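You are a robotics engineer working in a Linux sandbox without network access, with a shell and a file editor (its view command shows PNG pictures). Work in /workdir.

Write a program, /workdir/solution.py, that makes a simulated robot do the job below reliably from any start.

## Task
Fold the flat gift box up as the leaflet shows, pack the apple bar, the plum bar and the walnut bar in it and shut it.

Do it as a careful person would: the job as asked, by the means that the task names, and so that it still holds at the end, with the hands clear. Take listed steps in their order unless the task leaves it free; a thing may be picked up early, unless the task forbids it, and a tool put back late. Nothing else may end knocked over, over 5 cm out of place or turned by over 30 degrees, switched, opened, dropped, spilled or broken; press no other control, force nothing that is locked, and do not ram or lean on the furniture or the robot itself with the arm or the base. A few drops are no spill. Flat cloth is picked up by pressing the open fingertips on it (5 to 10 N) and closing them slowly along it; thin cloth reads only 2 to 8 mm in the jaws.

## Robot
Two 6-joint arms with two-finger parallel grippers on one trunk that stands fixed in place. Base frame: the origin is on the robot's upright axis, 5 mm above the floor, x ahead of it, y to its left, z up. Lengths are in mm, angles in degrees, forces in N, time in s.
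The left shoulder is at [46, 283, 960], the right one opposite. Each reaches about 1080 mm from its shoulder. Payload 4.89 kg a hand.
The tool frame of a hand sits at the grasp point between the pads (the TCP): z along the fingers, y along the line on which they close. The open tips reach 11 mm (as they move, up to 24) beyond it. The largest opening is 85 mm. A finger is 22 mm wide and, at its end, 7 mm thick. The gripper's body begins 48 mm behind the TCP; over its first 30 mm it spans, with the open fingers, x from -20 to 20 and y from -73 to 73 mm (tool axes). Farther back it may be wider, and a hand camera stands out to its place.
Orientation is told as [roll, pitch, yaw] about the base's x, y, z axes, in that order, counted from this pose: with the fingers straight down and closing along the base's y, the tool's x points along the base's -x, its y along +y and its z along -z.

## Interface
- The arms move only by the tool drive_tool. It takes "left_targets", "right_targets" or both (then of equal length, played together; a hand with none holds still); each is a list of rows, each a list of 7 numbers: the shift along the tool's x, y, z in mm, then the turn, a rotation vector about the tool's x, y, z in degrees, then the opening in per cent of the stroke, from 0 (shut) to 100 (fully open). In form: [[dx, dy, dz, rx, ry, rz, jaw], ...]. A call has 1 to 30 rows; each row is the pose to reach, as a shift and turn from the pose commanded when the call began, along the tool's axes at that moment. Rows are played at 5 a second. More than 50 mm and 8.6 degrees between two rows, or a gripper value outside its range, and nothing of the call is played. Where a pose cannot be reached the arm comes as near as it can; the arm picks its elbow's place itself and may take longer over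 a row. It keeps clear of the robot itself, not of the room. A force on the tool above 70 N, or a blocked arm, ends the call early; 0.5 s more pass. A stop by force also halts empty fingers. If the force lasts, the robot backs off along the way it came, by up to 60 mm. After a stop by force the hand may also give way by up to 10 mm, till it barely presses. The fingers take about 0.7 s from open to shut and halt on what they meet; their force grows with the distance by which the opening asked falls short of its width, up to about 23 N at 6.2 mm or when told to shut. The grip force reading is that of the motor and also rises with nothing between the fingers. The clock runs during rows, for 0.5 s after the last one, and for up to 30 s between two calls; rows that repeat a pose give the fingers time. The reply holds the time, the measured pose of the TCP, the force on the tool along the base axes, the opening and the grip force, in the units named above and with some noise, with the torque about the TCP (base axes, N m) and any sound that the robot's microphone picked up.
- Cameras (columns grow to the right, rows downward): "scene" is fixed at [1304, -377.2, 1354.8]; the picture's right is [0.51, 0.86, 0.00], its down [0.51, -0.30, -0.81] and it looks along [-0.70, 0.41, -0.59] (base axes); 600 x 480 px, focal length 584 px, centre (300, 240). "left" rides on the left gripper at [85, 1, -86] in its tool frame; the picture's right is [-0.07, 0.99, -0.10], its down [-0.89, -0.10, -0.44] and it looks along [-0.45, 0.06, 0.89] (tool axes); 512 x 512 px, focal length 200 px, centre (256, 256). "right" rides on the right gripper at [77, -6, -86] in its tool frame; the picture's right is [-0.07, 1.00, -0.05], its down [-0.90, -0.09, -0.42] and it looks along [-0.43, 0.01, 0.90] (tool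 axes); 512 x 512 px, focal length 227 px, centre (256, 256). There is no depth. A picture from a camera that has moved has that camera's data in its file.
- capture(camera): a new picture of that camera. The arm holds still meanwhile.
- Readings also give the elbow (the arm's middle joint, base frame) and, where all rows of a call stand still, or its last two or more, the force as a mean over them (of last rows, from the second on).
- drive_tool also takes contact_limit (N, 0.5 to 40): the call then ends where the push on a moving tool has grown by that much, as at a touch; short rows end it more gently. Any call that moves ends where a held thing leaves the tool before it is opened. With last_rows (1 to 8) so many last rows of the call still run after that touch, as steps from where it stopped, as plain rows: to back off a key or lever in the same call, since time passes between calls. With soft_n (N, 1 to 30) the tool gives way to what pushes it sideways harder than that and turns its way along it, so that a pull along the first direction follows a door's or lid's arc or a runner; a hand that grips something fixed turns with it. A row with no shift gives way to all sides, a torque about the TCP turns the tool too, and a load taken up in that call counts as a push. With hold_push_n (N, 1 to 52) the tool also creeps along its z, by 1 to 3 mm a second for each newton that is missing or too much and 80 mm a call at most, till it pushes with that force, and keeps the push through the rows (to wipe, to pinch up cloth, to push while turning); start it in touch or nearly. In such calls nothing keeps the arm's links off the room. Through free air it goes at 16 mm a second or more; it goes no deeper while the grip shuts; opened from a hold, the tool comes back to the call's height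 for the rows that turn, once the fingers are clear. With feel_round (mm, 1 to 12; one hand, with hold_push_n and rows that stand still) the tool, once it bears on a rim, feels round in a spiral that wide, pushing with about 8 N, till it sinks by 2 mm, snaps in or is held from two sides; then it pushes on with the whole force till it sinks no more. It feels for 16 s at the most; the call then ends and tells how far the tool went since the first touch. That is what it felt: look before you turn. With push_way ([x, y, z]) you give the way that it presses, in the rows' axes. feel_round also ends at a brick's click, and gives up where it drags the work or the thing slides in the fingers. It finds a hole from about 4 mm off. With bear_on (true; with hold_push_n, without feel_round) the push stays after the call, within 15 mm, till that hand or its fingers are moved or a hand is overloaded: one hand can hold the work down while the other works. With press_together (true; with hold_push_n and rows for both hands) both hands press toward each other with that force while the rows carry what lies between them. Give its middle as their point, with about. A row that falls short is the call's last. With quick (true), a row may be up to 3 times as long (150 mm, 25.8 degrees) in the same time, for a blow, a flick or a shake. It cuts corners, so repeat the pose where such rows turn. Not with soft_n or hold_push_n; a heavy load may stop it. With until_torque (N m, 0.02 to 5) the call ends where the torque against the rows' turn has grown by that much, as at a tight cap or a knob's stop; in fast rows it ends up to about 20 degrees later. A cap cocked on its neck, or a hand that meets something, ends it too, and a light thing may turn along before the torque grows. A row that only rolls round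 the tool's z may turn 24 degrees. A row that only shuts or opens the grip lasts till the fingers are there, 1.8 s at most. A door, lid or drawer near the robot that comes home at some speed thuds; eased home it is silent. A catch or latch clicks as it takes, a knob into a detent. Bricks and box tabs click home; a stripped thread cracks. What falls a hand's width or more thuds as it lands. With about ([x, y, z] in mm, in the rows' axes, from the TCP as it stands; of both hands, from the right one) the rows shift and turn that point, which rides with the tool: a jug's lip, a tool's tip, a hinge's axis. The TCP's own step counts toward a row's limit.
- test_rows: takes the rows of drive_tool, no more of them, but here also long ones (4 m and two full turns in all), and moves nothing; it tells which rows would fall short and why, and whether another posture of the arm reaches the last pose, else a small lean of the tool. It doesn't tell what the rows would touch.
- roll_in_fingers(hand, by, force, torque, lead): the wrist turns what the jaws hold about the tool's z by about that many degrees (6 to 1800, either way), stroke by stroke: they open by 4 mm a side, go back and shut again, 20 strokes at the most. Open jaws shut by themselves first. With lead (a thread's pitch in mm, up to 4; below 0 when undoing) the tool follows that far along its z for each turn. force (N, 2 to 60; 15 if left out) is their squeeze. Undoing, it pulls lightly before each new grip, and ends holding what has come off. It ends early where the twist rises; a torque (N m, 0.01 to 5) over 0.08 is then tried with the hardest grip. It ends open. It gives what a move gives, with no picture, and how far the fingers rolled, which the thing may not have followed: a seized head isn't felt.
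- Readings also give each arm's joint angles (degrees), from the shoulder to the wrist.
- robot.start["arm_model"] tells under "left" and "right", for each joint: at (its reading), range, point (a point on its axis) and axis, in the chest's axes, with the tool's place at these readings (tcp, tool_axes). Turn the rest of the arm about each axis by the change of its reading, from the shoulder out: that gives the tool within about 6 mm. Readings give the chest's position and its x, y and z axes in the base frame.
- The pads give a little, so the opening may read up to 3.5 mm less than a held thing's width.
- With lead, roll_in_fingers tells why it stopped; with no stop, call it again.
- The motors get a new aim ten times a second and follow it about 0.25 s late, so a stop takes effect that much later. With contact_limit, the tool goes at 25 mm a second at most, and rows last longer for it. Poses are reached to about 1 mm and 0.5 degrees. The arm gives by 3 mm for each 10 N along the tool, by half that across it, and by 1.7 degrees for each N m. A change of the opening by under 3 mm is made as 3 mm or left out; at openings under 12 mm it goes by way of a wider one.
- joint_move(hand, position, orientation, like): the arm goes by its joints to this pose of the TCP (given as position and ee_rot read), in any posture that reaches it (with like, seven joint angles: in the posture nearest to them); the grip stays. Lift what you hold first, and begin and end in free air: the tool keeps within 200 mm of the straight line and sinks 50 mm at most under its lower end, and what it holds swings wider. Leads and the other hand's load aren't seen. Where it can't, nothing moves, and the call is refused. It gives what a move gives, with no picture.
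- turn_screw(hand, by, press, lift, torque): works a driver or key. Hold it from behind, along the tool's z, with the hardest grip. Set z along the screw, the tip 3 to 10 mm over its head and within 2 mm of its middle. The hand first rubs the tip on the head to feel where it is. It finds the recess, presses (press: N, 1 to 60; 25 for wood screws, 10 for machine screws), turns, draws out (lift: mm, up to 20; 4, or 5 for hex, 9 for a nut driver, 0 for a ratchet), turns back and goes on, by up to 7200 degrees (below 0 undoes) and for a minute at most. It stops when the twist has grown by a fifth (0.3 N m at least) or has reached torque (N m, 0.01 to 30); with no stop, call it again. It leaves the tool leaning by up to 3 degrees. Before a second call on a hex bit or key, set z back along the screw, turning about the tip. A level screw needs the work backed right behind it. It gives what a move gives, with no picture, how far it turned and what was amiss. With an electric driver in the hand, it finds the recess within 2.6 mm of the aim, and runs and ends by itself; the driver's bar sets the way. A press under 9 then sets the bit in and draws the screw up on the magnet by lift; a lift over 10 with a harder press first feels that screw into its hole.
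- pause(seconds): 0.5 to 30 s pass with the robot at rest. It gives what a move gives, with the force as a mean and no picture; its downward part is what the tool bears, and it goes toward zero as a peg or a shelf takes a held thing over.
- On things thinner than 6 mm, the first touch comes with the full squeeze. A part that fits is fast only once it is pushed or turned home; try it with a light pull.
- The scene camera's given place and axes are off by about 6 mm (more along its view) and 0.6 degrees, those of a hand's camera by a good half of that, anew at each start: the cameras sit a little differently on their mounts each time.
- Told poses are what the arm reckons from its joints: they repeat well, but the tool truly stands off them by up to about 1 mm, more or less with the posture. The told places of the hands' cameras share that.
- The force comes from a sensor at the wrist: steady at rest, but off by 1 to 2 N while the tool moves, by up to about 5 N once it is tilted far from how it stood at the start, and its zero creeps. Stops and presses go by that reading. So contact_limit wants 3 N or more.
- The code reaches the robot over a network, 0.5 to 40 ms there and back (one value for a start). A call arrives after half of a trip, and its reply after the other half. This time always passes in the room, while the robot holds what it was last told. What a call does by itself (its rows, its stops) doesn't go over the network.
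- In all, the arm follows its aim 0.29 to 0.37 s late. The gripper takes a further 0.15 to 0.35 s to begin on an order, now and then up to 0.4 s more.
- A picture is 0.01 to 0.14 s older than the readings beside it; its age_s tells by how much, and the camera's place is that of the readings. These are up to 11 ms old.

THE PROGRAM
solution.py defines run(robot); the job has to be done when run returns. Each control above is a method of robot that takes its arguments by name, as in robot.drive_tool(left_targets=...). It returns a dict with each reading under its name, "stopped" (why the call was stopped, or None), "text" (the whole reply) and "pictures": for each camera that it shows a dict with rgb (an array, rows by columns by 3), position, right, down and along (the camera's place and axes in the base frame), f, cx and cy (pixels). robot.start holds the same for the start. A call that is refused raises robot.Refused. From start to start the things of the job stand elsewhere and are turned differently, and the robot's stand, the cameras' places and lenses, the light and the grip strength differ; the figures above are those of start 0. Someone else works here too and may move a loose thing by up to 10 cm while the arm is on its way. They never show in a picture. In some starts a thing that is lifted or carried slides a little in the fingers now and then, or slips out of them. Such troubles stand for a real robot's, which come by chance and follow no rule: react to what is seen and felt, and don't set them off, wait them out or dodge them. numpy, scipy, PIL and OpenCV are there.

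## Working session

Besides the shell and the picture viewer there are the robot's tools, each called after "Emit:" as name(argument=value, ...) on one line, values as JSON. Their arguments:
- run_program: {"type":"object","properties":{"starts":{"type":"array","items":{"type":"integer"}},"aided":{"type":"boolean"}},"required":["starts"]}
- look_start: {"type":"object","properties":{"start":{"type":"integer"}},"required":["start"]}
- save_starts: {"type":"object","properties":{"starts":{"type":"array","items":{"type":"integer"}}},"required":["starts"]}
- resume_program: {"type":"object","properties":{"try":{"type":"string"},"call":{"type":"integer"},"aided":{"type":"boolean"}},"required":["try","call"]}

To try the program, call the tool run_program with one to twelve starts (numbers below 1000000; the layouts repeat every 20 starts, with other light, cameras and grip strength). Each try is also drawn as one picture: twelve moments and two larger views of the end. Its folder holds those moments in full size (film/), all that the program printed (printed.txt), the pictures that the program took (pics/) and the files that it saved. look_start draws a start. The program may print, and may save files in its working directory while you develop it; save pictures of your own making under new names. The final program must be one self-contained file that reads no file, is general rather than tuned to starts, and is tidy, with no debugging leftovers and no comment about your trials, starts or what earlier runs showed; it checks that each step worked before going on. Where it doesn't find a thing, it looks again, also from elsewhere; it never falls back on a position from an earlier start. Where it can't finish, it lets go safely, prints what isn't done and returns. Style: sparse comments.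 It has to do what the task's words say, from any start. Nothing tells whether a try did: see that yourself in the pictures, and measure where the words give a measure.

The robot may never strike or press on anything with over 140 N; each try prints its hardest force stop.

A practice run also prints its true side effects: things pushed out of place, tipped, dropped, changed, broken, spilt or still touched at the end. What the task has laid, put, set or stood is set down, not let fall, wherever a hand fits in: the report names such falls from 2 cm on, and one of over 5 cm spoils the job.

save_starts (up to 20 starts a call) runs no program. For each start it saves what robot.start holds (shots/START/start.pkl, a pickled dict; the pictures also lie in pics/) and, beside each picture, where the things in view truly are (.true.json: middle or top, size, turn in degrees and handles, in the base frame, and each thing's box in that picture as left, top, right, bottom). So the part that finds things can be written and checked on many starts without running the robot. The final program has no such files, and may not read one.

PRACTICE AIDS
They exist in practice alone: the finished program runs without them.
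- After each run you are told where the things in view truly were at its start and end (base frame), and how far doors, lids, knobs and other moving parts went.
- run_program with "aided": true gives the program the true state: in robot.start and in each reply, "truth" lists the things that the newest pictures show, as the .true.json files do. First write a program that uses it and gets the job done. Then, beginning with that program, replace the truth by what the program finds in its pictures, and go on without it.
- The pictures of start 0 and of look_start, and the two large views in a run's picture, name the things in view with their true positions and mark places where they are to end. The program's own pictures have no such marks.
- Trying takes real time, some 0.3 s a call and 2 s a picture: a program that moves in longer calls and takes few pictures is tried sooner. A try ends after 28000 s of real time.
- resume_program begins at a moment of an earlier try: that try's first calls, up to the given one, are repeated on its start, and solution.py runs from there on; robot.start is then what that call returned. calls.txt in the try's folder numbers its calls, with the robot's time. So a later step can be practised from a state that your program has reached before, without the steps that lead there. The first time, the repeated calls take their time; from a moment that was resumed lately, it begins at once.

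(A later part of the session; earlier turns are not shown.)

```bash
cd /workdir/dev && cat f_poses.py g_bench.py
```

```text
# ---------------------------------------------------------------- hand poses, in the box frame

BOX = Frame((0, 0, 0), 0)


class Crease:
    """A crease whose panel is worked with the side of the shut fingers; x points out over the flat panel."""

    def __init__(self, foot, yaw, length, camera, tilt=0.0):
        self.frame, self.length, self.camera, self.tilt = Frame(foot, yaw), length, camera, tilt

    def finger(self, out, up, tilt=0.0):
        """The fingertips' edge that faces the crease at (out, up) from its foot."""
        return self.frame.pose((out, 0, up), lean(X, tilt), self.camera, 0.0, self.camera * (-11, -7, 0))

    def beside(self, up=0.0):
        return self.finger(self.length + 4, up)

    def prying(self, angle, slack, force):
        """The aim that keeps up the push on the edge, given how far the arm gave way at the table."""
        return self.finger((self.length + slack[0]) * cos(angle) - 3 * sin(angle),
                           (self.length - 0.27 * force) * sin(angle) + slack[2] + 2 * cos(angle))

    def scooping(self, angle):
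        return self.finger((self.length - 5) * cos(angle), max(2, self.length * sin(angle) - 11))

    def holding(self, angle, lag=11.0):
        """The panel held at this angle, the fingertips `lag` short of its edge."""
        tilt = np.interp(angle, [70, 140], [0, self.tilt])
        edge = self.length * vec(cos(angle), sin(angle)) + CARD / 2 * vec(sin(angle), 1 - cos(angle))
        back = min(tilt, 90 - angle)
        return self.finger(*(edge - lag * vec(sin(back), cos(back))), tilt)


class Hand:
    """s is the sign of u on this hand's side of the box, far the sign of v away from the robot."""

    def __init__(self, name, box):
        self.name, self.far = name, 1 if box.axes[0, 1] > 0 else -1
        self.s = self.far if name == "right" else -self.far
        self.out = X * self.s

    def at(self, u, v, w, gap=0.0, tilt=0.0):
        return BOX.pose((self.s * u, v, w), lean(self.out, tilt), self.out, gap)

    def watching(self, v=0.0):
        return self.at(135, v, 95)

    def holding(self, u, v, w, gap=45.0):
        return BOX.pose((self.s * u, v, w), lean(self.out, 25), self.out, gap, (11, 0, 0))

    def side(self, v=0.0):
        return Crease((self.s * SIDE_U, v, 0), 90 - 90 * self.s, WALL, X, 20)

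    def inner(self, u=0.0):
        return Crease((self.s * u, -END_V - WALL, 0), -90, INNER_LENGTH, X * self.far)

    def wing(self, v=0.0):
        return Crease((self.s * WING_U, 230 + v, 0), 90 - 90 * self.s, RIM, X, 10)

    def flap(self, u=0.0):
        return Crease((self.s * (15 + u), FLAP_V, 0), 90, RIM, -X * self.far)

    def at_ear(self, end, angle, w=26.0):
        along, normal = vec(-self.s * sin(angle), end * cos(angle), 0), vec(self.s * cos(angle), end * sin(angle), 0)
        clear = CARD / 2 + 11 * abs(normal[0]) + 9 * abs(normal[1])
        crease = vec(self.s * (SIDE_U + 0.105 * w), end * EAR_V, w)
        return BOX.pose(crease + along * 42 + normal * clear, lean(self.out, 6), self.out)

    def at_front(self, out, up, gap=0.0, tilt=0.0, u=24.0):
        """The outer pad's lower edge at (out, up) from the front crease."""
        return BOX.pose((self.s * u, -END_V - out, up + 1), lean(-Y, tilt) - self.out * 0.2, self.out,
                        gap, (0, self.s * gap / 2, 0))

    def round_side(self, angle, w, gap):
        """Astride the side wall while the tray is tipped up by this angle about the back wall's crease."""
        hinge, spin = vec(0, END_V, CARD / 2), turn(X, -angle)
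        return BOX.pose(hinge + spin @ (vec(self.s * SIDE_U, -5, w) - hinge), spin @ lean(-Y, 37), -Y * self.far, gap)

    def on_rim(self, w):
        return BOX.pose((self.s * 45, -EAR_V, w), lean(self.out * 0.4 - Y, 35), self.out)

    def off_rim(self):
        return [between(moved(self.on_rim(80), self.out * 40), self.at(135, -EAR_V, 85), t) for t in (0, 0.5, 1)]

    def round_flap(self, angle, w, gap, slack=0.0):
        """Astride the standing flap while the lid and back wall are lifted by this angle."""
        hinge, spin = vec(0, END_V, CARD / 2), turn(X, angle)
        return BOX.pose(hinge + spin @ (vec(self.s * 40, FLAP_V + slack, w) - hinge), spin @ -UP, self.out, gap)

    def behind_lid(self, angle):
        return Crease((self.s * 55, END_V, 0), 90, WALL + LID_LENGTH, -X * self.far).holding(angle, 20)

    def behind_back(self, out, up):
        return Crease((self.s * 25, END_V + CARD / 2, 0), 90, WALL, -X * self.far).finger(out, up)

    def over_wing(self, ajar, u, spread=1.0):
        """One finger on the lid that stands so far ajar, the other beside its wing, u from the middle."""
        gap, skew = 50 * spread, 27 * spread
        along, normal = vec(0, -cos(ajar), sin(ajar)), vec(0, sin(ajar), cos(ajar))
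        across = self.out * cos(skew) - normal * sin(skew)
        corner = vec(self.s * u, END_V, CARD / 2 + WALL) + along * 132 + normal * (CARD / 2 - gap * sin(skew))
        way = self.s * self.far
        return BOX.pose(corner, across * across[2] - UP, np.cross(across, UP) * way, gap, (11 * self.far, -way * gap / 2, 0))

    def over_flap(self, ajar, beyond):
        """One finger on the lid, the other before its flap, so far beyond the flap's crease."""
        gap, skew = 52, 25
        along, normal = vec(0, -cos(ajar), sin(ajar)), vec(0, sin(ajar), cos(ajar))
        corner = (vec(self.s * 30, END_V, CARD / 2 + WALL) + along * (LID_LENGTH + beyond)
                  + normal * (CARD / 2 - gap * sin(skew)))
        return BOX.pose(corner, lean(-Y, skew - ajar) - self.out * 0.15, self.out, gap, (11, self.s * gap / 2, 0))


def tray_pairs(lead, aid):
    """The far-flung poses of the work on the tray, as the two hands take them together."""
    def alone(hand):
        return [hand.side().beside(), *[hand.at_ear(end, angle) for end in (1, -1) for angle in (-42, 20)]]

    front = [lead.inner().beside(), lead.inner().beside(70), lead.at_front(124, 4), lead.at_front(75, 88, 50, 28),
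             lead.at_front(85, 80, 70, 42), lead.at_front(45, 32, 70, 42)]
    return ([(pose, aid.holding(25, 0, 0)) for pose in alone(lead)] + [(lead.holding(25, 0, 0), pose) for pose in alone(aid)]
            + [(pose, aid.holding(35, 36, 0)) for pose in front] + [(lead.at_front(1, 19), aid.holding(58, -EAR_V, WALL))])


def lid_pairs(lead, aid):
    pinned = [lead.round_side(0, 80, 0), *[lead.round_side(angle, 28, 0) for angle in (0, 25, 90)],
              lead.wing().beside(), lead.flap().beside()]
    rear = [lead.round_flap(55, 18, 0), *map(lead.behind_lid, (8, 35, 60, 90))]
    return [(lead.holding(25, 200, 0), aid.wing().beside()), (lead.holding(25, 200, 0), aid.wing().holding(140)),
            *[(pose, aid.holding(25, 200, 0)) for pose in pinned],
            (lead.flap().beside(75), aid.on_rim(80)), *[(pose, aid.on_rim(WALL)) for pose in rear],
            *[(lead.over_wing(58, 105), pose) for pose in aid.off_rim()], (lead.watching(), aid.watching()),
            (lead.over_wing(58, 105), aid.over_wing(68, 150)), (lead.over_wing(18, 86), aid.over_wing(18, 86)),
            (lead.over_wing(18, 86), aid.over_flap(18, 25)), (lead.behind_back(0, 30), aid.over_flap(18, -6)),
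            (lead.behind_back(0, 30), aid.over_flap(0, 25))]


# ---------------------------------------------------------------- the workplace

TABLE_GUESS = Frame((650, -50, 740), 0)
DOWNWARD = np.diag([-1.0, 1.0, -1.0])
LOOKOUTS = [((620, 120), (600, -240)), ((760, 200), (760, -120)), ((450, 60), (450, -300))]
PARKS = {"left": (430, 400), "right": (430, -480)}
HIGH = 1090.0


def apart(one, other):
    return np.linalg.norm(one.origin - other.origin) + 2 * abs(wrap(one.yaw - other.yaw))


class Bench:
    """Knows where things are, and takes the hands there."""

    def __init__(self, robot):
        self.arms, self.eyes = Arms(robot), Eyes(robot)
        self.views = [self.eyes.view(*item) for item in robot.start["pictures"].items()]
        self.box, self.folds, self.bars, self.table_corners = TABLE_GUESS, {}, {}, []
        self.leaflet = self.table = self.hands = None

    def other(self, hand):
        return self.hands[hand is self.hands[0]]

    def strain(self, name, pos, rot, room=30):
        """How near poses come to the end of the reach or to the leaflet; 0 is comfortable."""
        arm = posture(name, pos, rot)
        gaps = (leaflet_gap(self.leaflet, arm.balls) - arm.radii).min(-1)
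        return (lack(arm.spare, 35) + 40 * lack(arm.spare, 14) + lack(gaps, room) + 20 * lack(gaps, room / 2)).sum(-1)

    def crowding(self, poses, but=None):
        """How near the fingers come to the bars on the table."""
        points = np.vstack([finger_points(p) for p in poses])
        return sum(20 * lack(bar_gap(bar, points).min(), 6) for name, bar in self.bars.items() if name != but)

    def route(self, name, goal, over):
        """A way to a pose with the fingertips at least so high, clear of the leaflet and the wrist's stop."""
        idle = next(posture(h, *aim[:2]) for h, aim in self.arms.aim.items() if h != name)
        routes, lowest = [], self.box.origin[2] + over + tip_reach(0)
        ends = [raised(pose, lowest) for pose in (self.arms.aim[name], goal)]
        times = np.linspace(0, 1, 25)
        ramp = np.interp(times, [0, 1 / 6, 5 / 6, 1], [0, 1, 1, 0])
        for rise, profile, twist in product(sweep(0, HIGH + 50 - lowest, 65), (ramp, np.ones(25)), (0, 360, -360)):
            path = [raised(between(*ends, t, twist), lowest + rise * share) for t, share in zip(times, profile)]
            arm = posture(name, *stacked(path))
            cost = (self.strain(name, *stacked(path), 55) + lack(arms_gap(arm, idle), 15).sum() + 5 * rise
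                    + 2 * abs(twist) + 1e7 * (np.abs(np.diff(arm.roll)).max() > 180))
            routes.append((cost, [ends[0], *(path[::4] if rise or twist else ends), goal]))
        return min(routes, key=lambda r: r[0])[1]

    def fly(self, name, goal, over=80):
        self.arms.go(name, *self.route(name, goal, over))

    def travel(self, hand, goal, over=80):
        self.fly(hand.name, self.box.place(goal), over)

    def go(self, hand, *poses, step=40.0):
        self.arms.go(hand.name, *map(self.box.place, poses), step=step)

    def attempt(self, hand, *poses, step=40.0):
        return self.arms.drive({hand.name: [self.box.place(p) for p in poses]}, step)

    def go_both(self, poses_of, step=20.0):
        if not self.arms.drive({h.name: [self.box.place(p) for p in poses_of(h)] for h in self.hands}, step):
            raise Failed("the hands were held up")

    def park(self, name):
        goal = Pose(vec(*PARKS[name], HIGH), DOWNWARD, 0.0)
        if np.linalg.norm(self.arms.aim[name].pos - goal.pos) > 20:
            self.fly(name, goal, 90)

    def look(self, *cameras):
        self.views = [self.eyes.view(c) for c in cameras or ("left", "right", "scene")]
        return self.views

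    def look_around(self):
        """Yields the newest pictures, and then new ones from other places."""
        yield self.views
        for spots in LOOKOUTS:
            for name in PARKS:
                self.park(name)
            for name, spot in zip(PARKS, spots):
                self.fly(name, Pose(vec(*spot, HIGH), DOWNWARD, FULL_GAP))
            yield self.look()

    def map_table(self):
        """Add the newest pictures to self.table, which tells how far points lie inside the table's edge."""
        self.table_corners += list(self.eyes.bare_table(self.views, self.box))
        grid = Grid(self.box.origin, 700, 5)
        inside = grid.depth(grid.cover([np.array(self.table_corners)])) + 20
        self.table = lambda points: grid.read(inside, points)

    def find_blank(self):
        flat = folded({})
        for views in self.look_around():
            box = self.eyes.search(views, flat, TABLE_GUESS, 600, 180)
            box = self.eyes.fit(views, box, flat, (25, 12, 5), height_doubt=10, calibrate=True)
            if self.eyes.agreement(views, box, flat) > 0.55:
                self.eyes.learn_tones(views, box)
                self.box, self.hands = box, [Hand(name, box) for name in PARKS]
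                self.leaflet = self.eyes.find_leaflet(views, box)
                self.map_table()
                if self.leaflet:
                    return
        if not self.hands:
            raise Failed("the flat box is not to be seen")

    def survey(self):
        """Find the blank, the table's height and how the cameras sit."""
        flat, eyes = folded({}), self.eyes
        for _ in range(3):
            self.find_blank()
            sets = []
            for u, v, w, swing in ((115, 20, 200, 70), (105, 0, 110, 0), (85, -50, 55, 25)):
                for hand in sorted(self.hands, key=lambda h: h.s * self.box.local(self.arms.aim[h.name].pos)[0]):
                    camera = hand.out * cos(swing) - Y * hand.far * sin(swing)
                    self.travel(hand, BOX.pose((hand.s * u, hand.far * v, w), -UP, camera), 0)
                sets.append(self.look("left", "right"))
            height = self.feel_table()
            sets.append(self.look())
            views = sum(sets, [])
            box = eyes.fit(views, Frame((*self.box.origin[:2], height), self.box.yaw), flat, (12, 6, 3), calibrate=True)
            if min(eyes.agreement(pictures, box, flat) for pictures in sets) > 0.55:
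                self.box = box
                eyes.learn_tones(views, box)
                for name in BAR_HUES:
                    self.spot_bar(name, views)
                return
        raise Failed("the flat box could not be measured")

    def feel_table(self):
        hand = min(self.hands, key=lambda h: self.strain(h.name, *stacked([self.box.place(h.at(50, 0, 0))])))
        self.travel(self.other(hand), self.other(hand).watching())
        self.travel(hand, hand.at(50, 0, CARD + 12), 40)
        if self.arms.press(hand.name, -UP, 8, 30) < 4:
            raise Failed("the table is not where it was seen")
        height = self.arms.tip(hand.name)[2] - CARD
        self.travel(hand, hand.watching())
        return height

    def seek(self, views):
        slabs, eyes = folded(self.folds), self.eyes
        starts = self.box, eyes.search(views, slabs, self.box, 450, 42)
        found = [eyes.fit(views, start, slabs, (25, 12, 5, 3)) for start in starts]
        shares = [eyes.agreement(views, box, slabs) - 0.2 * (apart(box, self.box) > 18) for box in found]
        return found[np.argmax(shares)] if max(shares) > 0.27 else None

    def seek_around(self):
        stands = dict(self.arms.aim)
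        for box in filter(None, map(self.seek, self.look_around())):
            for name in PARKS:
                self.park(name)
            for name, pose in stands.items():
                self.fly(name, pose)
            return box
        raise Failed("the box is lost from sight")

    def track(self, *cameras, held=False):
        """Measure the box anew; gives how far it has moved."""
        slabs, before = folded(self.folds), self.box
        box = self.eyes.fit(self.look(*cameras), before, slabs, (9, 4))
        if self.eyes.agreement(self.views, box, slabs) < 0.5:
            box = self.seek(self.look()) or (before if held else self.seek_around())
        self.box = box
        return apart(box, before)

    def shows(self, panel, otherwise):
        """Whether the newest pictures show a panel, against the table, where it would be with other crease angles."""
        slabs, seen, card = folded(self.folds), 3, 0
        points = face_points(folded({**self.folds, **otherwise})[panel])
        for view in self.views:
            eye = self.box.local(view.eye)
            behind = self.box.world(eye + (points - eye) * eye[2] / (eye[2] - points[:, 2:]))
            telling = ~strikes(slabs, eye, points - eye) & (self.table(behind) > 25)
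            seen += self.eyes.share([view], self.box.world(points), lambda *_: True) @ telling
            card += self.eyes.share([view], self.box.world(points), is_card) @ telling
        return card > seen / 2

    def spot_bar(self, name, views, middle=None, half=560):
        def allowed(points):
            x, y, _ = np.moveaxis(self.leaflet.local(points), -1, 0) if self.leaflet else -Y
            return (self.table(points) > 15) & ((y < 0) | (np.abs(x) > LEAFLET_HALF + 1.5 * y))

        middle = self.box.origin if middle is None else middle
        bar = self.eyes.find_bar(views, name, self.box, folded(self.folds), middle, half, allowed)
        if bar:
            self.bars[name] = bar
        return bar

    def best_place(self, pairs_of, shifts, turns, rests):
        """Where the box should lie for some work, and which hand should lead it."""
        self.map_table()
        rim, frames, efforts = rim_points(folded(self.folds), 25), [self.box], [0]
        for shift, angle in product(shifts, turns):
            way = [Frame(self.box.origin + t * shift, self.box.yaw + t * angle) for t in (0.25, 0.5, 0.75, 1)]
            swept = np.array([frame.world(rim) for frame in way])
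            if self.table(way[-1].world(rests)).min() > 0 and leaflet_gap(self.leaflet, swept).min() > 25:
                frames.append(way[-1])
                efforts.append(200 + np.linalg.norm(shift) + 2 * abs(angle)
                               + sum(3 * lack(bar_gap(bar, swept).min(-1), 5).sum() for bar in self.bars.values()))
        origins, axes = np.array([f.origin for f in frames]), np.array([f.axes for f in frames])
        costs = vec(efforts, efforts)
        for cost, lead in zip(costs, self.hands):
            arms, hands = [], (lead, self.other(lead))
            for hand, (pos, rot) in zip(hands, map(stacked, zip(*pairs_of(*hands)))):
                pos, rot = origins[:, None] + pos @ axes.transpose(0, 2, 1), axes[:, None] @ rot
                cost += self.strain(hand.name, pos, rot)
                cost += sum(lack(bar_gap(bar, pos + rot[..., 2] * 15), 22).sum(-1) for bar in self.bars.values())
                arms.append(posture(hand.name, pos, rot))
            cost += 5 * lack(arms_gap(*arms), 15).sum(-1)
        lead, place = np.unravel_index(costs.argmin(), costs.shape)
        return frames[place], self.hands[lead]

    def way_to(self, place, pose):
        """A pose carried along with the box on its way to a place."""
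        shift, angle = place.origin - self.box.origin, wrap(place.yaw - self.box.yaw)
        return [Frame(self.box.origin + t * shift, self.box.yaw + t * angle).place(pose) for t in np.linspace(0, 1, 9)]

    def easiest(self, poses_of):
        return min(self.hands, key=lambda hand: self.strain(hand.name, *stacked(poses_of(hand))))
```

```bash
cd /workdir/dev && cat h_job.py
```

```text
# ---------------------------------------------------------------- the job

FINGER_ROOM = 19.0
Grasp = namedtuple("Grasp", "hand point camera tilt put_camera")


def square(half, step):
    return np.mgrid[-half:half + 1:step, -half:half + 1:step, 0:1].reshape(3, -1).T


class Job(Bench):
    def __init__(self, robot):
        super().__init__(robot)
        self.lead = self.aid = self.carrier = self.pin = None
        self.packed, self.bar_width = {}, BAR_WIDTH

    def steps(self):
        return [("finding the box", self.survey),
                ("folding the sides", self.fold_sides),
                ("folding the ears", self.fold_ears),
                ("locking the front wall", self.fold_front),
                ("folding the back wall", self.fold_back),
                ("folding the lid's wings and flap", self.fold_lid),
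                *[(f"packing the {name} bar", lambda name=name: self.pack(name)) for name in BAR_HUES],
                ("raising the lid", self.raise_lid),
                ("shutting the lid", self.shut)]

    def hold(self, hand, u, v, gap=45.0, force=40.0):
        """Pin the card to the table with two fingertips."""
        self.pin = u, v, gap
        self.travel(self.other(hand), self.other(hand).watching(v))
        for _ in range(4):
            self.travel(hand, hand.holding(u, v, 75, gap), 70)
            if self.track("left", "right") > 10:
                continue
            self.go(hand, *[hand.holding(u, v, w, gap) for w in (40, 20, CARD + 3)])
            if self.arms.press(hand.name, -UP, force, 22) > force / 2 and self.track("left", "right", held=True) < 12:
                return
            self.let_go(hand)
        raise Failed("the card would not stay under the holding hand")

    def let_go(self, hand):
        aim = self.arms.aim[hand.name]
        self.arms.go(hand.name, *[moved(aim, UP * up)._replace(gap=aim.gap + 8) for up in (10, 20, 30, 84)])

    def approach(self, hand, crease):
        """A way to a flat panel's edge right at the table, whose height is felt beside the panel or else on it."""
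        for out, thick in ((crease.length + 4, 0), (crease.length - 26, CARD)):
            self.go(hand, *[crease.finger(out, thick + up) for up in (12, 2)])
            free = self.arms.force(hand.name)
            self.go(hand, crease.finger(out, thick - 2.8), step=1.6)
            level = self.box.local(self.arms.tip(hand.name))[2] - thick - 0.4
            felt = (self.arms.force(hand.name) - free)[2] > 2
            if thick or not felt:
                self.go(hand, crease.finger(out, 12), crease.beside(12))
            if felt:
                break
        high = level + thick / 2
        return [crease.finger(crease.length + out, up) for out, up in ((4, high), (4, high), (-1, high), (-1, level))], free

    def pry(self, hand, panel, crease, force, angle):
        """Lift a flat panel by friction on its edge, so far that it stays off the table."""
        arms, name = self.arms, hand.name
        for push in force * vec(1, 1.15, 1.3, 1.15, 1.3):
            self.travel(hand, crease.beside(40), 70)
            way, free = self.approach(hand, crease)
            lifted, inward = False, -crease.frame.axes[:, 0]
            if self.attempt(hand, *way, moved(way[-1], inward * 0.36 * push), step=3):
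                arms.press(name, self.box.axes @ inward, push, 4, free)
                slack = (self.box.local(arms.aim[name].pos) - crease.finger(crease.length, 0).pos) @ crease.frame.axes
                arc = [crease.prying(a, slack, push) for a in sweep(4, angle, 4)]
                lifted = self.attempt(hand, *arc, *arc[-1:] * 5, step=10) and np.linalg.norm(free - arms.force(name)) > 2.5
            self.go(hand, crease.finger(crease.length + 12, crease.length))
            self.folds[panel] = 0.45 * angle * lifted
            self.track(held=True)
            if lifted:
                return
            self.let_go(self.other(hand))
            self.hold(self.other(hand), *self.pin)
        raise Failed("a panel would not lift off the table")

    def stands(self, panel):
        return not self.shows(panel, {panel: 0})

    def free_spot(self, crease_at, most):
        """The spot along a crease where no bar is in the fingers' way."""
        return min(map(crease_at, sorted(sweep(-most, most, 15), key=abs)),
                   key=lambda crease: self.crowding([self.box.place(crease.beside())]))

    def fold_up(self, hand, panel, crease, peak, dwell):
        """Bend a panel well past the angle at which it is to rest."""
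        for _ in range(3):
            self.pry(hand, panel, crease, 25, 50)
            self.go(hand, crease.beside(12), crease.beside(2), *map(crease.scooping, sweep(15, 55, 8)),
                    *map(crease.holding, sweep(66, peak, 8)), step=12)
            self.arms.wait(dwell)
            self.go(hand, *map(crease.holding, sweep(peak, peak / 2, 18)), crease.beside(75))
            self.folds[panel] = 0.56 * peak
            self.look(hand.name)
            if self.stands(panel):
                return
        raise Failed("a panel would not stand")

    def watch(self):
        for hand in self.hands:
            self.travel(hand, hand.watching())
        self.track()

    def place_blank(self):
        """Slide the blank to where both hands can work on it."""
        for tries_left in (3, 2, 1, 0):
            place, self.lead = self.best_place(tray_pairs, square(200, 20), [0], rectangle(-100, 100, -120, 130))
            self.aid = self.other(self.lead)
            if place is self.box or not tries_left:
                return
            self.hold(self.aid, 25, 40, force=12)
            self.arms.shift(self.aid.name, place.origin - self.box.origin, step=8)
            self.box = Frame(place.origin, self.box.yaw)
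            self.let_go(self.aid)
            self.watch()

    def fold_sides(self):
        self.place_blank()
        for hand in (self.lead, self.aid):
            self.hold(self.other(hand), 25, 0)
            self.fold_up(hand, ("side", hand.s), self.free_spot(hand.side, 45), 160, 6)
            self.let_go(self.other(hand))

    def bend_ears(self, hand):
        self.hold(self.other(hand), 25, 0)
        for end, peak in ((1, 163), (-1, 156)):
            self.travel(hand, hand.at_ear(end, -42), 72)
            self.go(hand, *[hand.at_ear(end, a) for a in sweep(-25, peak, 14)], step=15)
            self.arms.wait(3)
            self.go(hand, *[hand.at_ear(end, a) for a in sweep(peak, peak / 2, 25)], hand.at_ear(end, peak / 2, 75))
            self.folds["ear", hand.s, end] = 90
        self.go(hand, *[hand.side().finger(30, up, 12) for up in (75, 34)])
        self.go(hand, *[hand.side().finger(out, 34, 12) for out in (10, 0, 0, 0, 20)], hand.side().beside(75), step=20)
        self.let_go(self.other(hand))

    def fold_ears(self):
        undone = self.aid, self.lead
        for _ in range(3):
            for hand in undone:
                self.bend_ears(hand)
            self.watch()
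            undone = [hand for hand in self.hands if not all(self.stands(("ear", hand.s, end)) for end in (1, -1))]
            if not undone:
                return
        raise Failed("an ear would not stay bent")

    def bend_front(self):
        """Raise the front wall, and bend the inner wall over its top."""
        hand = self.lead
        u = min((0, 15, -15, 30, -30), key=lambda u: self.crowding(
            map(self.box.place, [hand.inner(u).beside(), hand.at_front(124, 4, u=24 + u)])))
        self.pry(hand, "inner", hand.inner(u), 21, 62)
        for _ in range(3):
            self.travel(hand, hand.at_front(124, 30, u=24 + u), 50)
            path = [(124, 4)] + [(91 * cos(a) + 13, 91 * sin(a) - 15) for a in sweep(12, 66, 8)]
            self.go(hand, *[hand.at_front(*p, u=24 + u) for p in path], step=14)
            self.go(hand, *[hand.at_front(84 * cos(a) + 13, 84 * sin(a) - 6) for a in sweep(72, 106, 8)], step=7)
            self.go(hand, *[hand.at_front(*p) for p in ((-19, 70), (-26, 64), (-29, 56), (-28, 49), (-26, 44))], step=3)
            self.arms.wait(3)
            self.go(hand, *[hand.at_front(*p) for p in ((-28, 56), (-20, 72), (0, 84), (25, 92), (60, 100))])
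            self.folds.update(front=48, inner=64)
            self.track(held=True)
            if not self.shows("inner", {"front": 0, "inner": 25}):
                return
        raise Failed("the front wall would not stand")

    def clamp_front(self):
        """Push the front wall upright with one finger, and fold the inner wall down against it with the other."""
        arms, hand = self.arms, self.lead
        for _ in range(3):
            self.go(hand, *[hand.at_front(out, up, 70, 42) for out, up in ((85, 80), (65, 55), (47, 33))])
            self.go(hand, *[hand.at_front(44 * cos(a) + 1, 44 * sin(a) + 1, 70, 42) for a in sweep(48, 90, 10)])
            self.go(hand, hand.at_front(1, 45, 42, 42), step=0.7)
            self.go(hand, hand.at_front(1, 34, 40, 36), hand.at_front(1, 27, 32, 27), step=1.5)
            if arms.measured(hand.name).gap < 38:
                arms.heard = ""
                self.go(hand, *[hand.at_front(1, *p) for p in ((24, 21, 17), (21, 14, 8), (19, 8, 0))], step=2)
                return
            arms.grip(hand.name, 70)
            self.go(hand, hand.at_front(25, 95, 70, 42), hand.at_front(85, 95, 70, 42))
            self.track(held=True)
        raise Failed("the inner wall would not fold down")

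    def ease_tabs(self, thickest):
        """Tabs that catch on the base keep the doubled wall thick: pinch it lower down and draw them up."""
        hand = self.lead
        for _ in range(3):
            if self.arms.measured(hand.name).gap > thickest:
                self.go(hand, *[hand.at_front(1, 19, 26)] * 5, *[hand.at_front(1, 19, 8)] * 5)
                self.go(hand, hand.at_front(1, 27, 8), step=0.6)

    def lock_tabs(self):
        """One hand clamps the doubled wall; the other presses its tabs into the base."""
        arms, hand, aid = self.arms, self.lead, self.aid
        self.let_go(aid)
        self.go(aid, *[aid.holding(58, -EAR_V, w, 0) for w in (85, 70, 60)], step=15)
        free = arms.force(aid.name)
        for force, clamp in ((8, 8), (20, 8), (32, 8), (45, 8), (60, 8), (60, 0)):
            if arms.heard.count("click") < 2:
                if clamp != arms.aim[hand.name].gap:
                    arms.grip(hand.name, clamp)
                arms.press(aid.name, -UP, force, 10, free)
        arms.shift(aid.name, 0.3 * (arms.force(aid.name) - free) * (X + Y) + self.box.axes @ Y)
        arms.grip(hand.name, 30)
        arms.press(aid.name, -UP, 60, 10, free)
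        arms.wait(2)
        locked = "click" in arms.heard
        if not locked:
            arms.grip(hand.name, 75)
        arms.shift(aid.name, UP * 50)
        arms.shift(hand.name, UP * (60 if locked else 85))
        return locked

    def fold_front(self):
        self.hold(self.aid, 35, 36, gap=20)
        self.bend_front()
        for thickest in (15, 11, 11):
            self.clamp_front()
            self.ease_tabs(thickest)
            if self.lock_tabs():
                self.folds.update(dict.fromkeys([("side", 1), ("side", -1), "front", "top", "inner"], 90))
                return self.watch()
            self.hold(self.aid, 35, 36, gap=20)
            self.travel(self.lead, self.lead.at_front(85, 80, 70, 42), 100)
        raise Failed("the tabs did not click home")

    def grasp_pose(self, frame, grasp, camera, up, gap):
        way = grasp.camera @ camera
        point = X * grasp.point * way + UP * (5 + up + 11 * abs(sin(grasp.tilt)))
        return frame.pose(point, lean(camera, grasp.tilt), camera, gap)

    def plan_grasp(self, name, slot):
        def cost(grasp):
            taking = [self.grasp_pose(self.bars[name].frame, grasp, grasp.camera, up, 50) for up in (0, 70)]
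            putting = [self.grasp_pose(slot, grasp, grasp.put_camera, 0, 40)]
            pos, rot = stacked(taking + putting)
            rolls = posture(grasp.hand.name, pos, rot).roll
            return (self.strain(grasp.hand.name, pos, rot) + self.crowding(taking[:1], but=name)
                    + grasp.tilt ** 2 + grasp.point ** 2 + np.ptp(rolls) / 4)

        options = product(self.hands, (0, -12, 12), (X, -X), (0, -12, 12, -24, 24), (X, -X))
        return min((Grasp(*option) for option in options), key=cost)

    def hover(self, name, slot):
        """Bring an open hand over a bar and measure it from there."""
        for attempt, aside in enumerate((0, 0, 50, 0, 90, 50)):
            if name not in self.bars:
                self.look()
                if not any(self.spot_bar(name, views) for views in self.look_around()):
                    break
            grasp, thought = self.plan_grasp(name, slot), self.bars.pop(name).frame
            self.park(self.other(grasp.hand).name)
            above = self.grasp_pose(thought, grasp, grasp.camera, 85, 75)
            self.fly(grasp.hand.name, moved(above, aside * unit(self.box.origin + UP * 20 - thought.origin)))
            bar = self.spot_bar(name, self.look(grasp.hand.name), thought.origin, 210)
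            if bar and (bar.whole or attempt > 2):
                off, turned = np.linalg.norm(bar.frame.origin - thought.origin), wrap(bar.frame.yaw - thought.yaw, 180)
                if off < 14 and abs(turned) < 12:
                    return grasp, Frame(bar.frame.origin, thought.yaw + turned)
        raise Failed(f"the {name} bar is not to be seen")

    def take(self, grasp, frame, width):
        arms, name = self.arms, grasp.hand.name
        arms.go(name, *[self.grasp_pose(frame, grasp, grasp.camera, up, width + 14) for up in (80, 70, 50, 22)])
        if arms.drive({name: [self.grasp_pose(frame, grasp, grasp.camera, 0, width + 14)]}, step=5, contact_limit=6):
            arms.grip(name, 0)
            if arms.measured(name).gap > 10:
                return True
        arms.grip(name, width + 14)
        arms.shift(name, UP * 80)
        return False

    def carry(self, grasp, slot):
        arms, name = self.arms, grasp.hand.name
        width = arms.measured(name).gap
        above, low, down = (self.grasp_pose(slot, grasp, grasp.put_camera, CARD + up, 0) for up in (65, 9, -0.5))
        self.carrier = name
        if arms.drive({name: self.route(name, above, 72) + [low]}, step=30, carrying=True):
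            arms.drive({name: [down]}, step=3, carrying=True, contact_limit=4)
        self.release()
        return width + 1

    def release(self):
        """Set down what is still in the hand."""
        arms, name = self.arms, self.carrier
        height = arms.tip(name)[2] - self.box.origin[2] - CARD
        if arms.measured(name).gap > 10:
            if height > 12:
                arms.drive({name: [moved(arms.aim[name], -UP * height)]}, step=4, carrying=True, contact_limit=4)
            arms.grip(name, arms.measured(name).gap + 7)
        self.carrier = None
        arms.shift(name, UP * 85)

    def slot(self, index):
        """Where the middle of a bar is to end, and where it is set down with room for the fingers."""
        width = self.bar_width
        final = (index - 1) * width + FINGER_ROOM * ((index == 2) - 0.5)
        return final, (-24, final + FINGER_ROOM, final)[index]

    def pack(self, name):
        index = len(self.packed)
        for _ in range(5):
            grasp, frame = self.hover(name, self.box.sub((0, self.slot(index)[1], 0)))
            hand = grasp.hand
            if self.take(grasp, frame, min(self.bars.pop(name).width, 38)):
                self.bar_width = max(self.carry(grasp, self.box.sub((0, self.slot(index)[1], 0))), 31)
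                final, dropped = self.slot(index)
                self.arms.grip(hand.name, 75)
                bar = self.spot_bar(name, self.look(hand.name), self.box.origin + UP * CARD, 300)
                if bar and np.linalg.norm(self.box.local(bar.frame.origin)[:2] - (0, dropped)) < 16:
                    self.packed[name] = self.bars.pop(name)
                    if dropped > final:
                        self.nudge(hand, grasp.put_camera, dropped + self.bar_width / 2, final + self.bar_width / 2)
                    return
        raise Failed(f"the {name} bar did not get into the box")

    def nudge(self, hand, camera, start, end):
        """Slide a bar toward the front wall, by its rear edge."""
        path = (start + 7, 80), (start + 7, 50), (start + 7, 8), (end, 8), (end + 5, 8), (end + 5, 90)
        self.go(hand, *[BOX.pose((0, v + 13, w), -UP, camera) for v, w in path], step=12)
        self.track(hand.name, "scene")

    def drag(self, place):
        """Slide the tray to a place by its front wall."""
        hand = self.easiest(lambda h: self.way_to(place, h.at(24, -EAR_V, 26, 0, 11)))
        self.travel(hand, hand.at(24, -EAR_V, 80, 34, 11))
        self.track(hand.name, "scene")
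        self.go(hand, *[hand.at(24, -EAR_V, w, 34, 11) for w in (70, 45, 26)])
        self.arms.grip(hand.name, 0)
        self.arms.go(hand.name, *self.way_to(place, hand.at(24, -EAR_V, 25, 0, 11)), step=12)
        self.box = place
        self.arms.grip(hand.name, 30)
        self.arms.shift(hand.name, UP * 60)

    def place_tray(self):
        for name in PARKS:
            self.park(name)
        self.look()
        for name in BAR_HUES:
            self.spot_bar(name, self.views)
        place, self.lead = self.best_place(lid_pairs, square(240, 20), range(-40, 41, 10), rectangle(-70, 70, -100, 240))
        self.aid = self.other(self.lead)
        if place is not self.box:
            self.drag(place)

    def fold_back(self):
        """Fold the back wall square to the base by tipping the tray up while the lid is pinned."""
        self.place_tray()
        arms, hand = self.arms, self.lead
        for _ in range(3):
            self.hold(self.aid, 25, 200)
            self.travel(hand, hand.round_side(0, 80, 30))
            self.go(hand, *[hand.round_side(0, w, 30) for w in (60, 40, 28)])
            arms.grip(hand.name, 0)
            self.go(hand, *[hand.round_side(a, 28, 0) for a in sweep(0, 90, 5)])
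            arms.wait(2)
            held = arms.measured(hand.name).gap > CARD / 2
            self.go(hand, *[hand.round_side(a, 28, 0) for a in sweep(90, 0, 5)])
            arms.wait(3)
            arms.grip(hand.name, 30)
            self.go(hand, hand.round_side(0, 80, 30))
            if held:
                return
            self.let_go(self.aid)
        raise Failed("the tray slid out of the fingers")

    def fold_lid(self):
        lead, aid = self.lead, self.aid
        self.fold_up(lead, ("wing", lead.s), self.free_spot(lead.wing, 30), 145, 3)
        self.fold_up(lead, "flap", self.free_spot(lead.flap, 30), 140, 3)
        self.let_go(aid)
        self.hold(lead, 25, 200)
        self.fold_up(aid, ("wing", aid.s), self.free_spot(aid.wing, 30), 145, 3)
        self.let_go(lead)

    def raise_lid(self):
        """Lift the lid off the table by its flap, then push it upright from behind."""
        arms, hand, aid = self.arms, self.lead, self.aid
        self.travel(aid, aid.on_rim(80))
        self.travel(hand, hand.round_flap(0, 75, 50, 5))
        self.track("left", "right")
        self.go(aid, aid.on_rim(58))
        arms.press(aid.name, -UP, 18, 14)
        self.go(hand, hand.round_flap(0, 55, 50, 5), hand.round_flap(0, 18, 50, 5), *[hand.round_flap(0, 18, 0)] * 4)
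        self.go(hand, *[hand.round_flap(a, 18, 0) for a in sweep(0, 55, 5)])
        arms.wait(3)
        self.go(hand, *[hand.round_flap(a, 18, 0) for a in sweep(55, 24, 8)])
        arms.grip(hand.name, 30)
        self.go(hand, hand.round_flap(24, 80, 30))
        self.travel(hand, moved(hand.behind_lid(9), Y * 12), 170)
        self.go(hand, *[hand.behind_lid(a) for a in sweep(9, 90, 5)])
        self.go(hand, *[hand.over_wing(80 - 22 * t, 55 + 50 * t, t) for t in np.linspace(0, 1, 5)])
        self.folds.update(back=89, lid=32)

    def tuck_wings(self):
        arms, aid = self.arms, self.aid
        arms.shift(aid.name, UP * 20)
        beside = aid.over_wing(68, 105)
        self.go(aid, *aid.off_rim())
        self.travel(aid, moved(beside, aid.out * 45))
        self.track("left", "right", held=True)
        self.go(aid, beside, aid.over_wing(58, 105))
        self.go_both(lambda hand: [hand.over_wing(58, u) for u in sweep(105, 72, 5)])
        self.go_both(lambda hand: [hand.over_wing(a, 72) for a in sweep(58, 38, 3)])
        self.go_both(lambda hand: [hand.over_wing(a, 72) for a in sweep(38, 18, 3)])
        self.go_both(lambda hand: [hand.over_wing(18, u) for u in (80, 86)])

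    def tuck_flap(self):
        hand, aid = self.lead, self.aid
        self.folds.update({"back": 90, "lid": 72, "flap": 80, ("wing", 1): 90, ("wing", -1): 90})
        self.arms.shift(aid.name, UP * 45)
        self.travel(aid, moved(aid.over_flap(18, 25), UP * 45), 0)
        self.track(held=True)
        self.go(aid, aid.over_flap(18, 25), step=15)
        self.travel(hand, hand.behind_back(25, 30), 115)
        self.go(hand, hand.behind_back(0, 30), step=8)
        self.go(aid, aid.over_flap(18, -6), step=5)
        self.go(aid, *[aid.over_flap(a, -6) for a in sweep(18, 11, 1.5)])
        self.go(aid, aid.over_flap(11, 22), step=8)
        self.go(aid, *[aid.over_flap(a, 22) for a in sweep(11, -0.5, 1.5)])
        self.arms.wait(4)
        self.go(hand, hand.behind_back(20, 30), hand.behind_back(20, 90))
        self.folds = dict.fromkeys(PANELS.keys() - {"base"}, 90)

    def shut(self):
        self.tuck_wings()
        for _ in range(3):
            self.tuck_flap()
            self.travel(self.aid, self.aid.watching())
            self.arms.wait(3)
            self.watch()
            if not self.shows("lid", {"lid": 82}):
                return
        raise Failed("the lid stands ajar")

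    def lift_off(self, name):
        arms = self.arms
        if self.carrier == name:
            self.release()
        arms.grip(name, max(arms.aim[name].gap, 20))
        arms.go(name, raised(arms.aim[name], HIGH - 120))

    def stand_clear(self):
        for move, name in product((self.lift_off, self.park), PARKS):
            try:
                move(name)
            except (Failed, self.arms.robot.Refused) as trouble:
                print(f"Could not take the {name} hand clear: {trouble}.")


def run(robot):
    job = Job(robot)
    steps = job.steps()
    for done, (_, step) in enumerate(steps):
        try:
            step()
        except (Failed, robot.Refused) as trouble:
            print(f"Stopped: {trouble}. Not done: {', '.join(what for what, _ in steps[done:])}.")
            break
    job.stand_clear()
```

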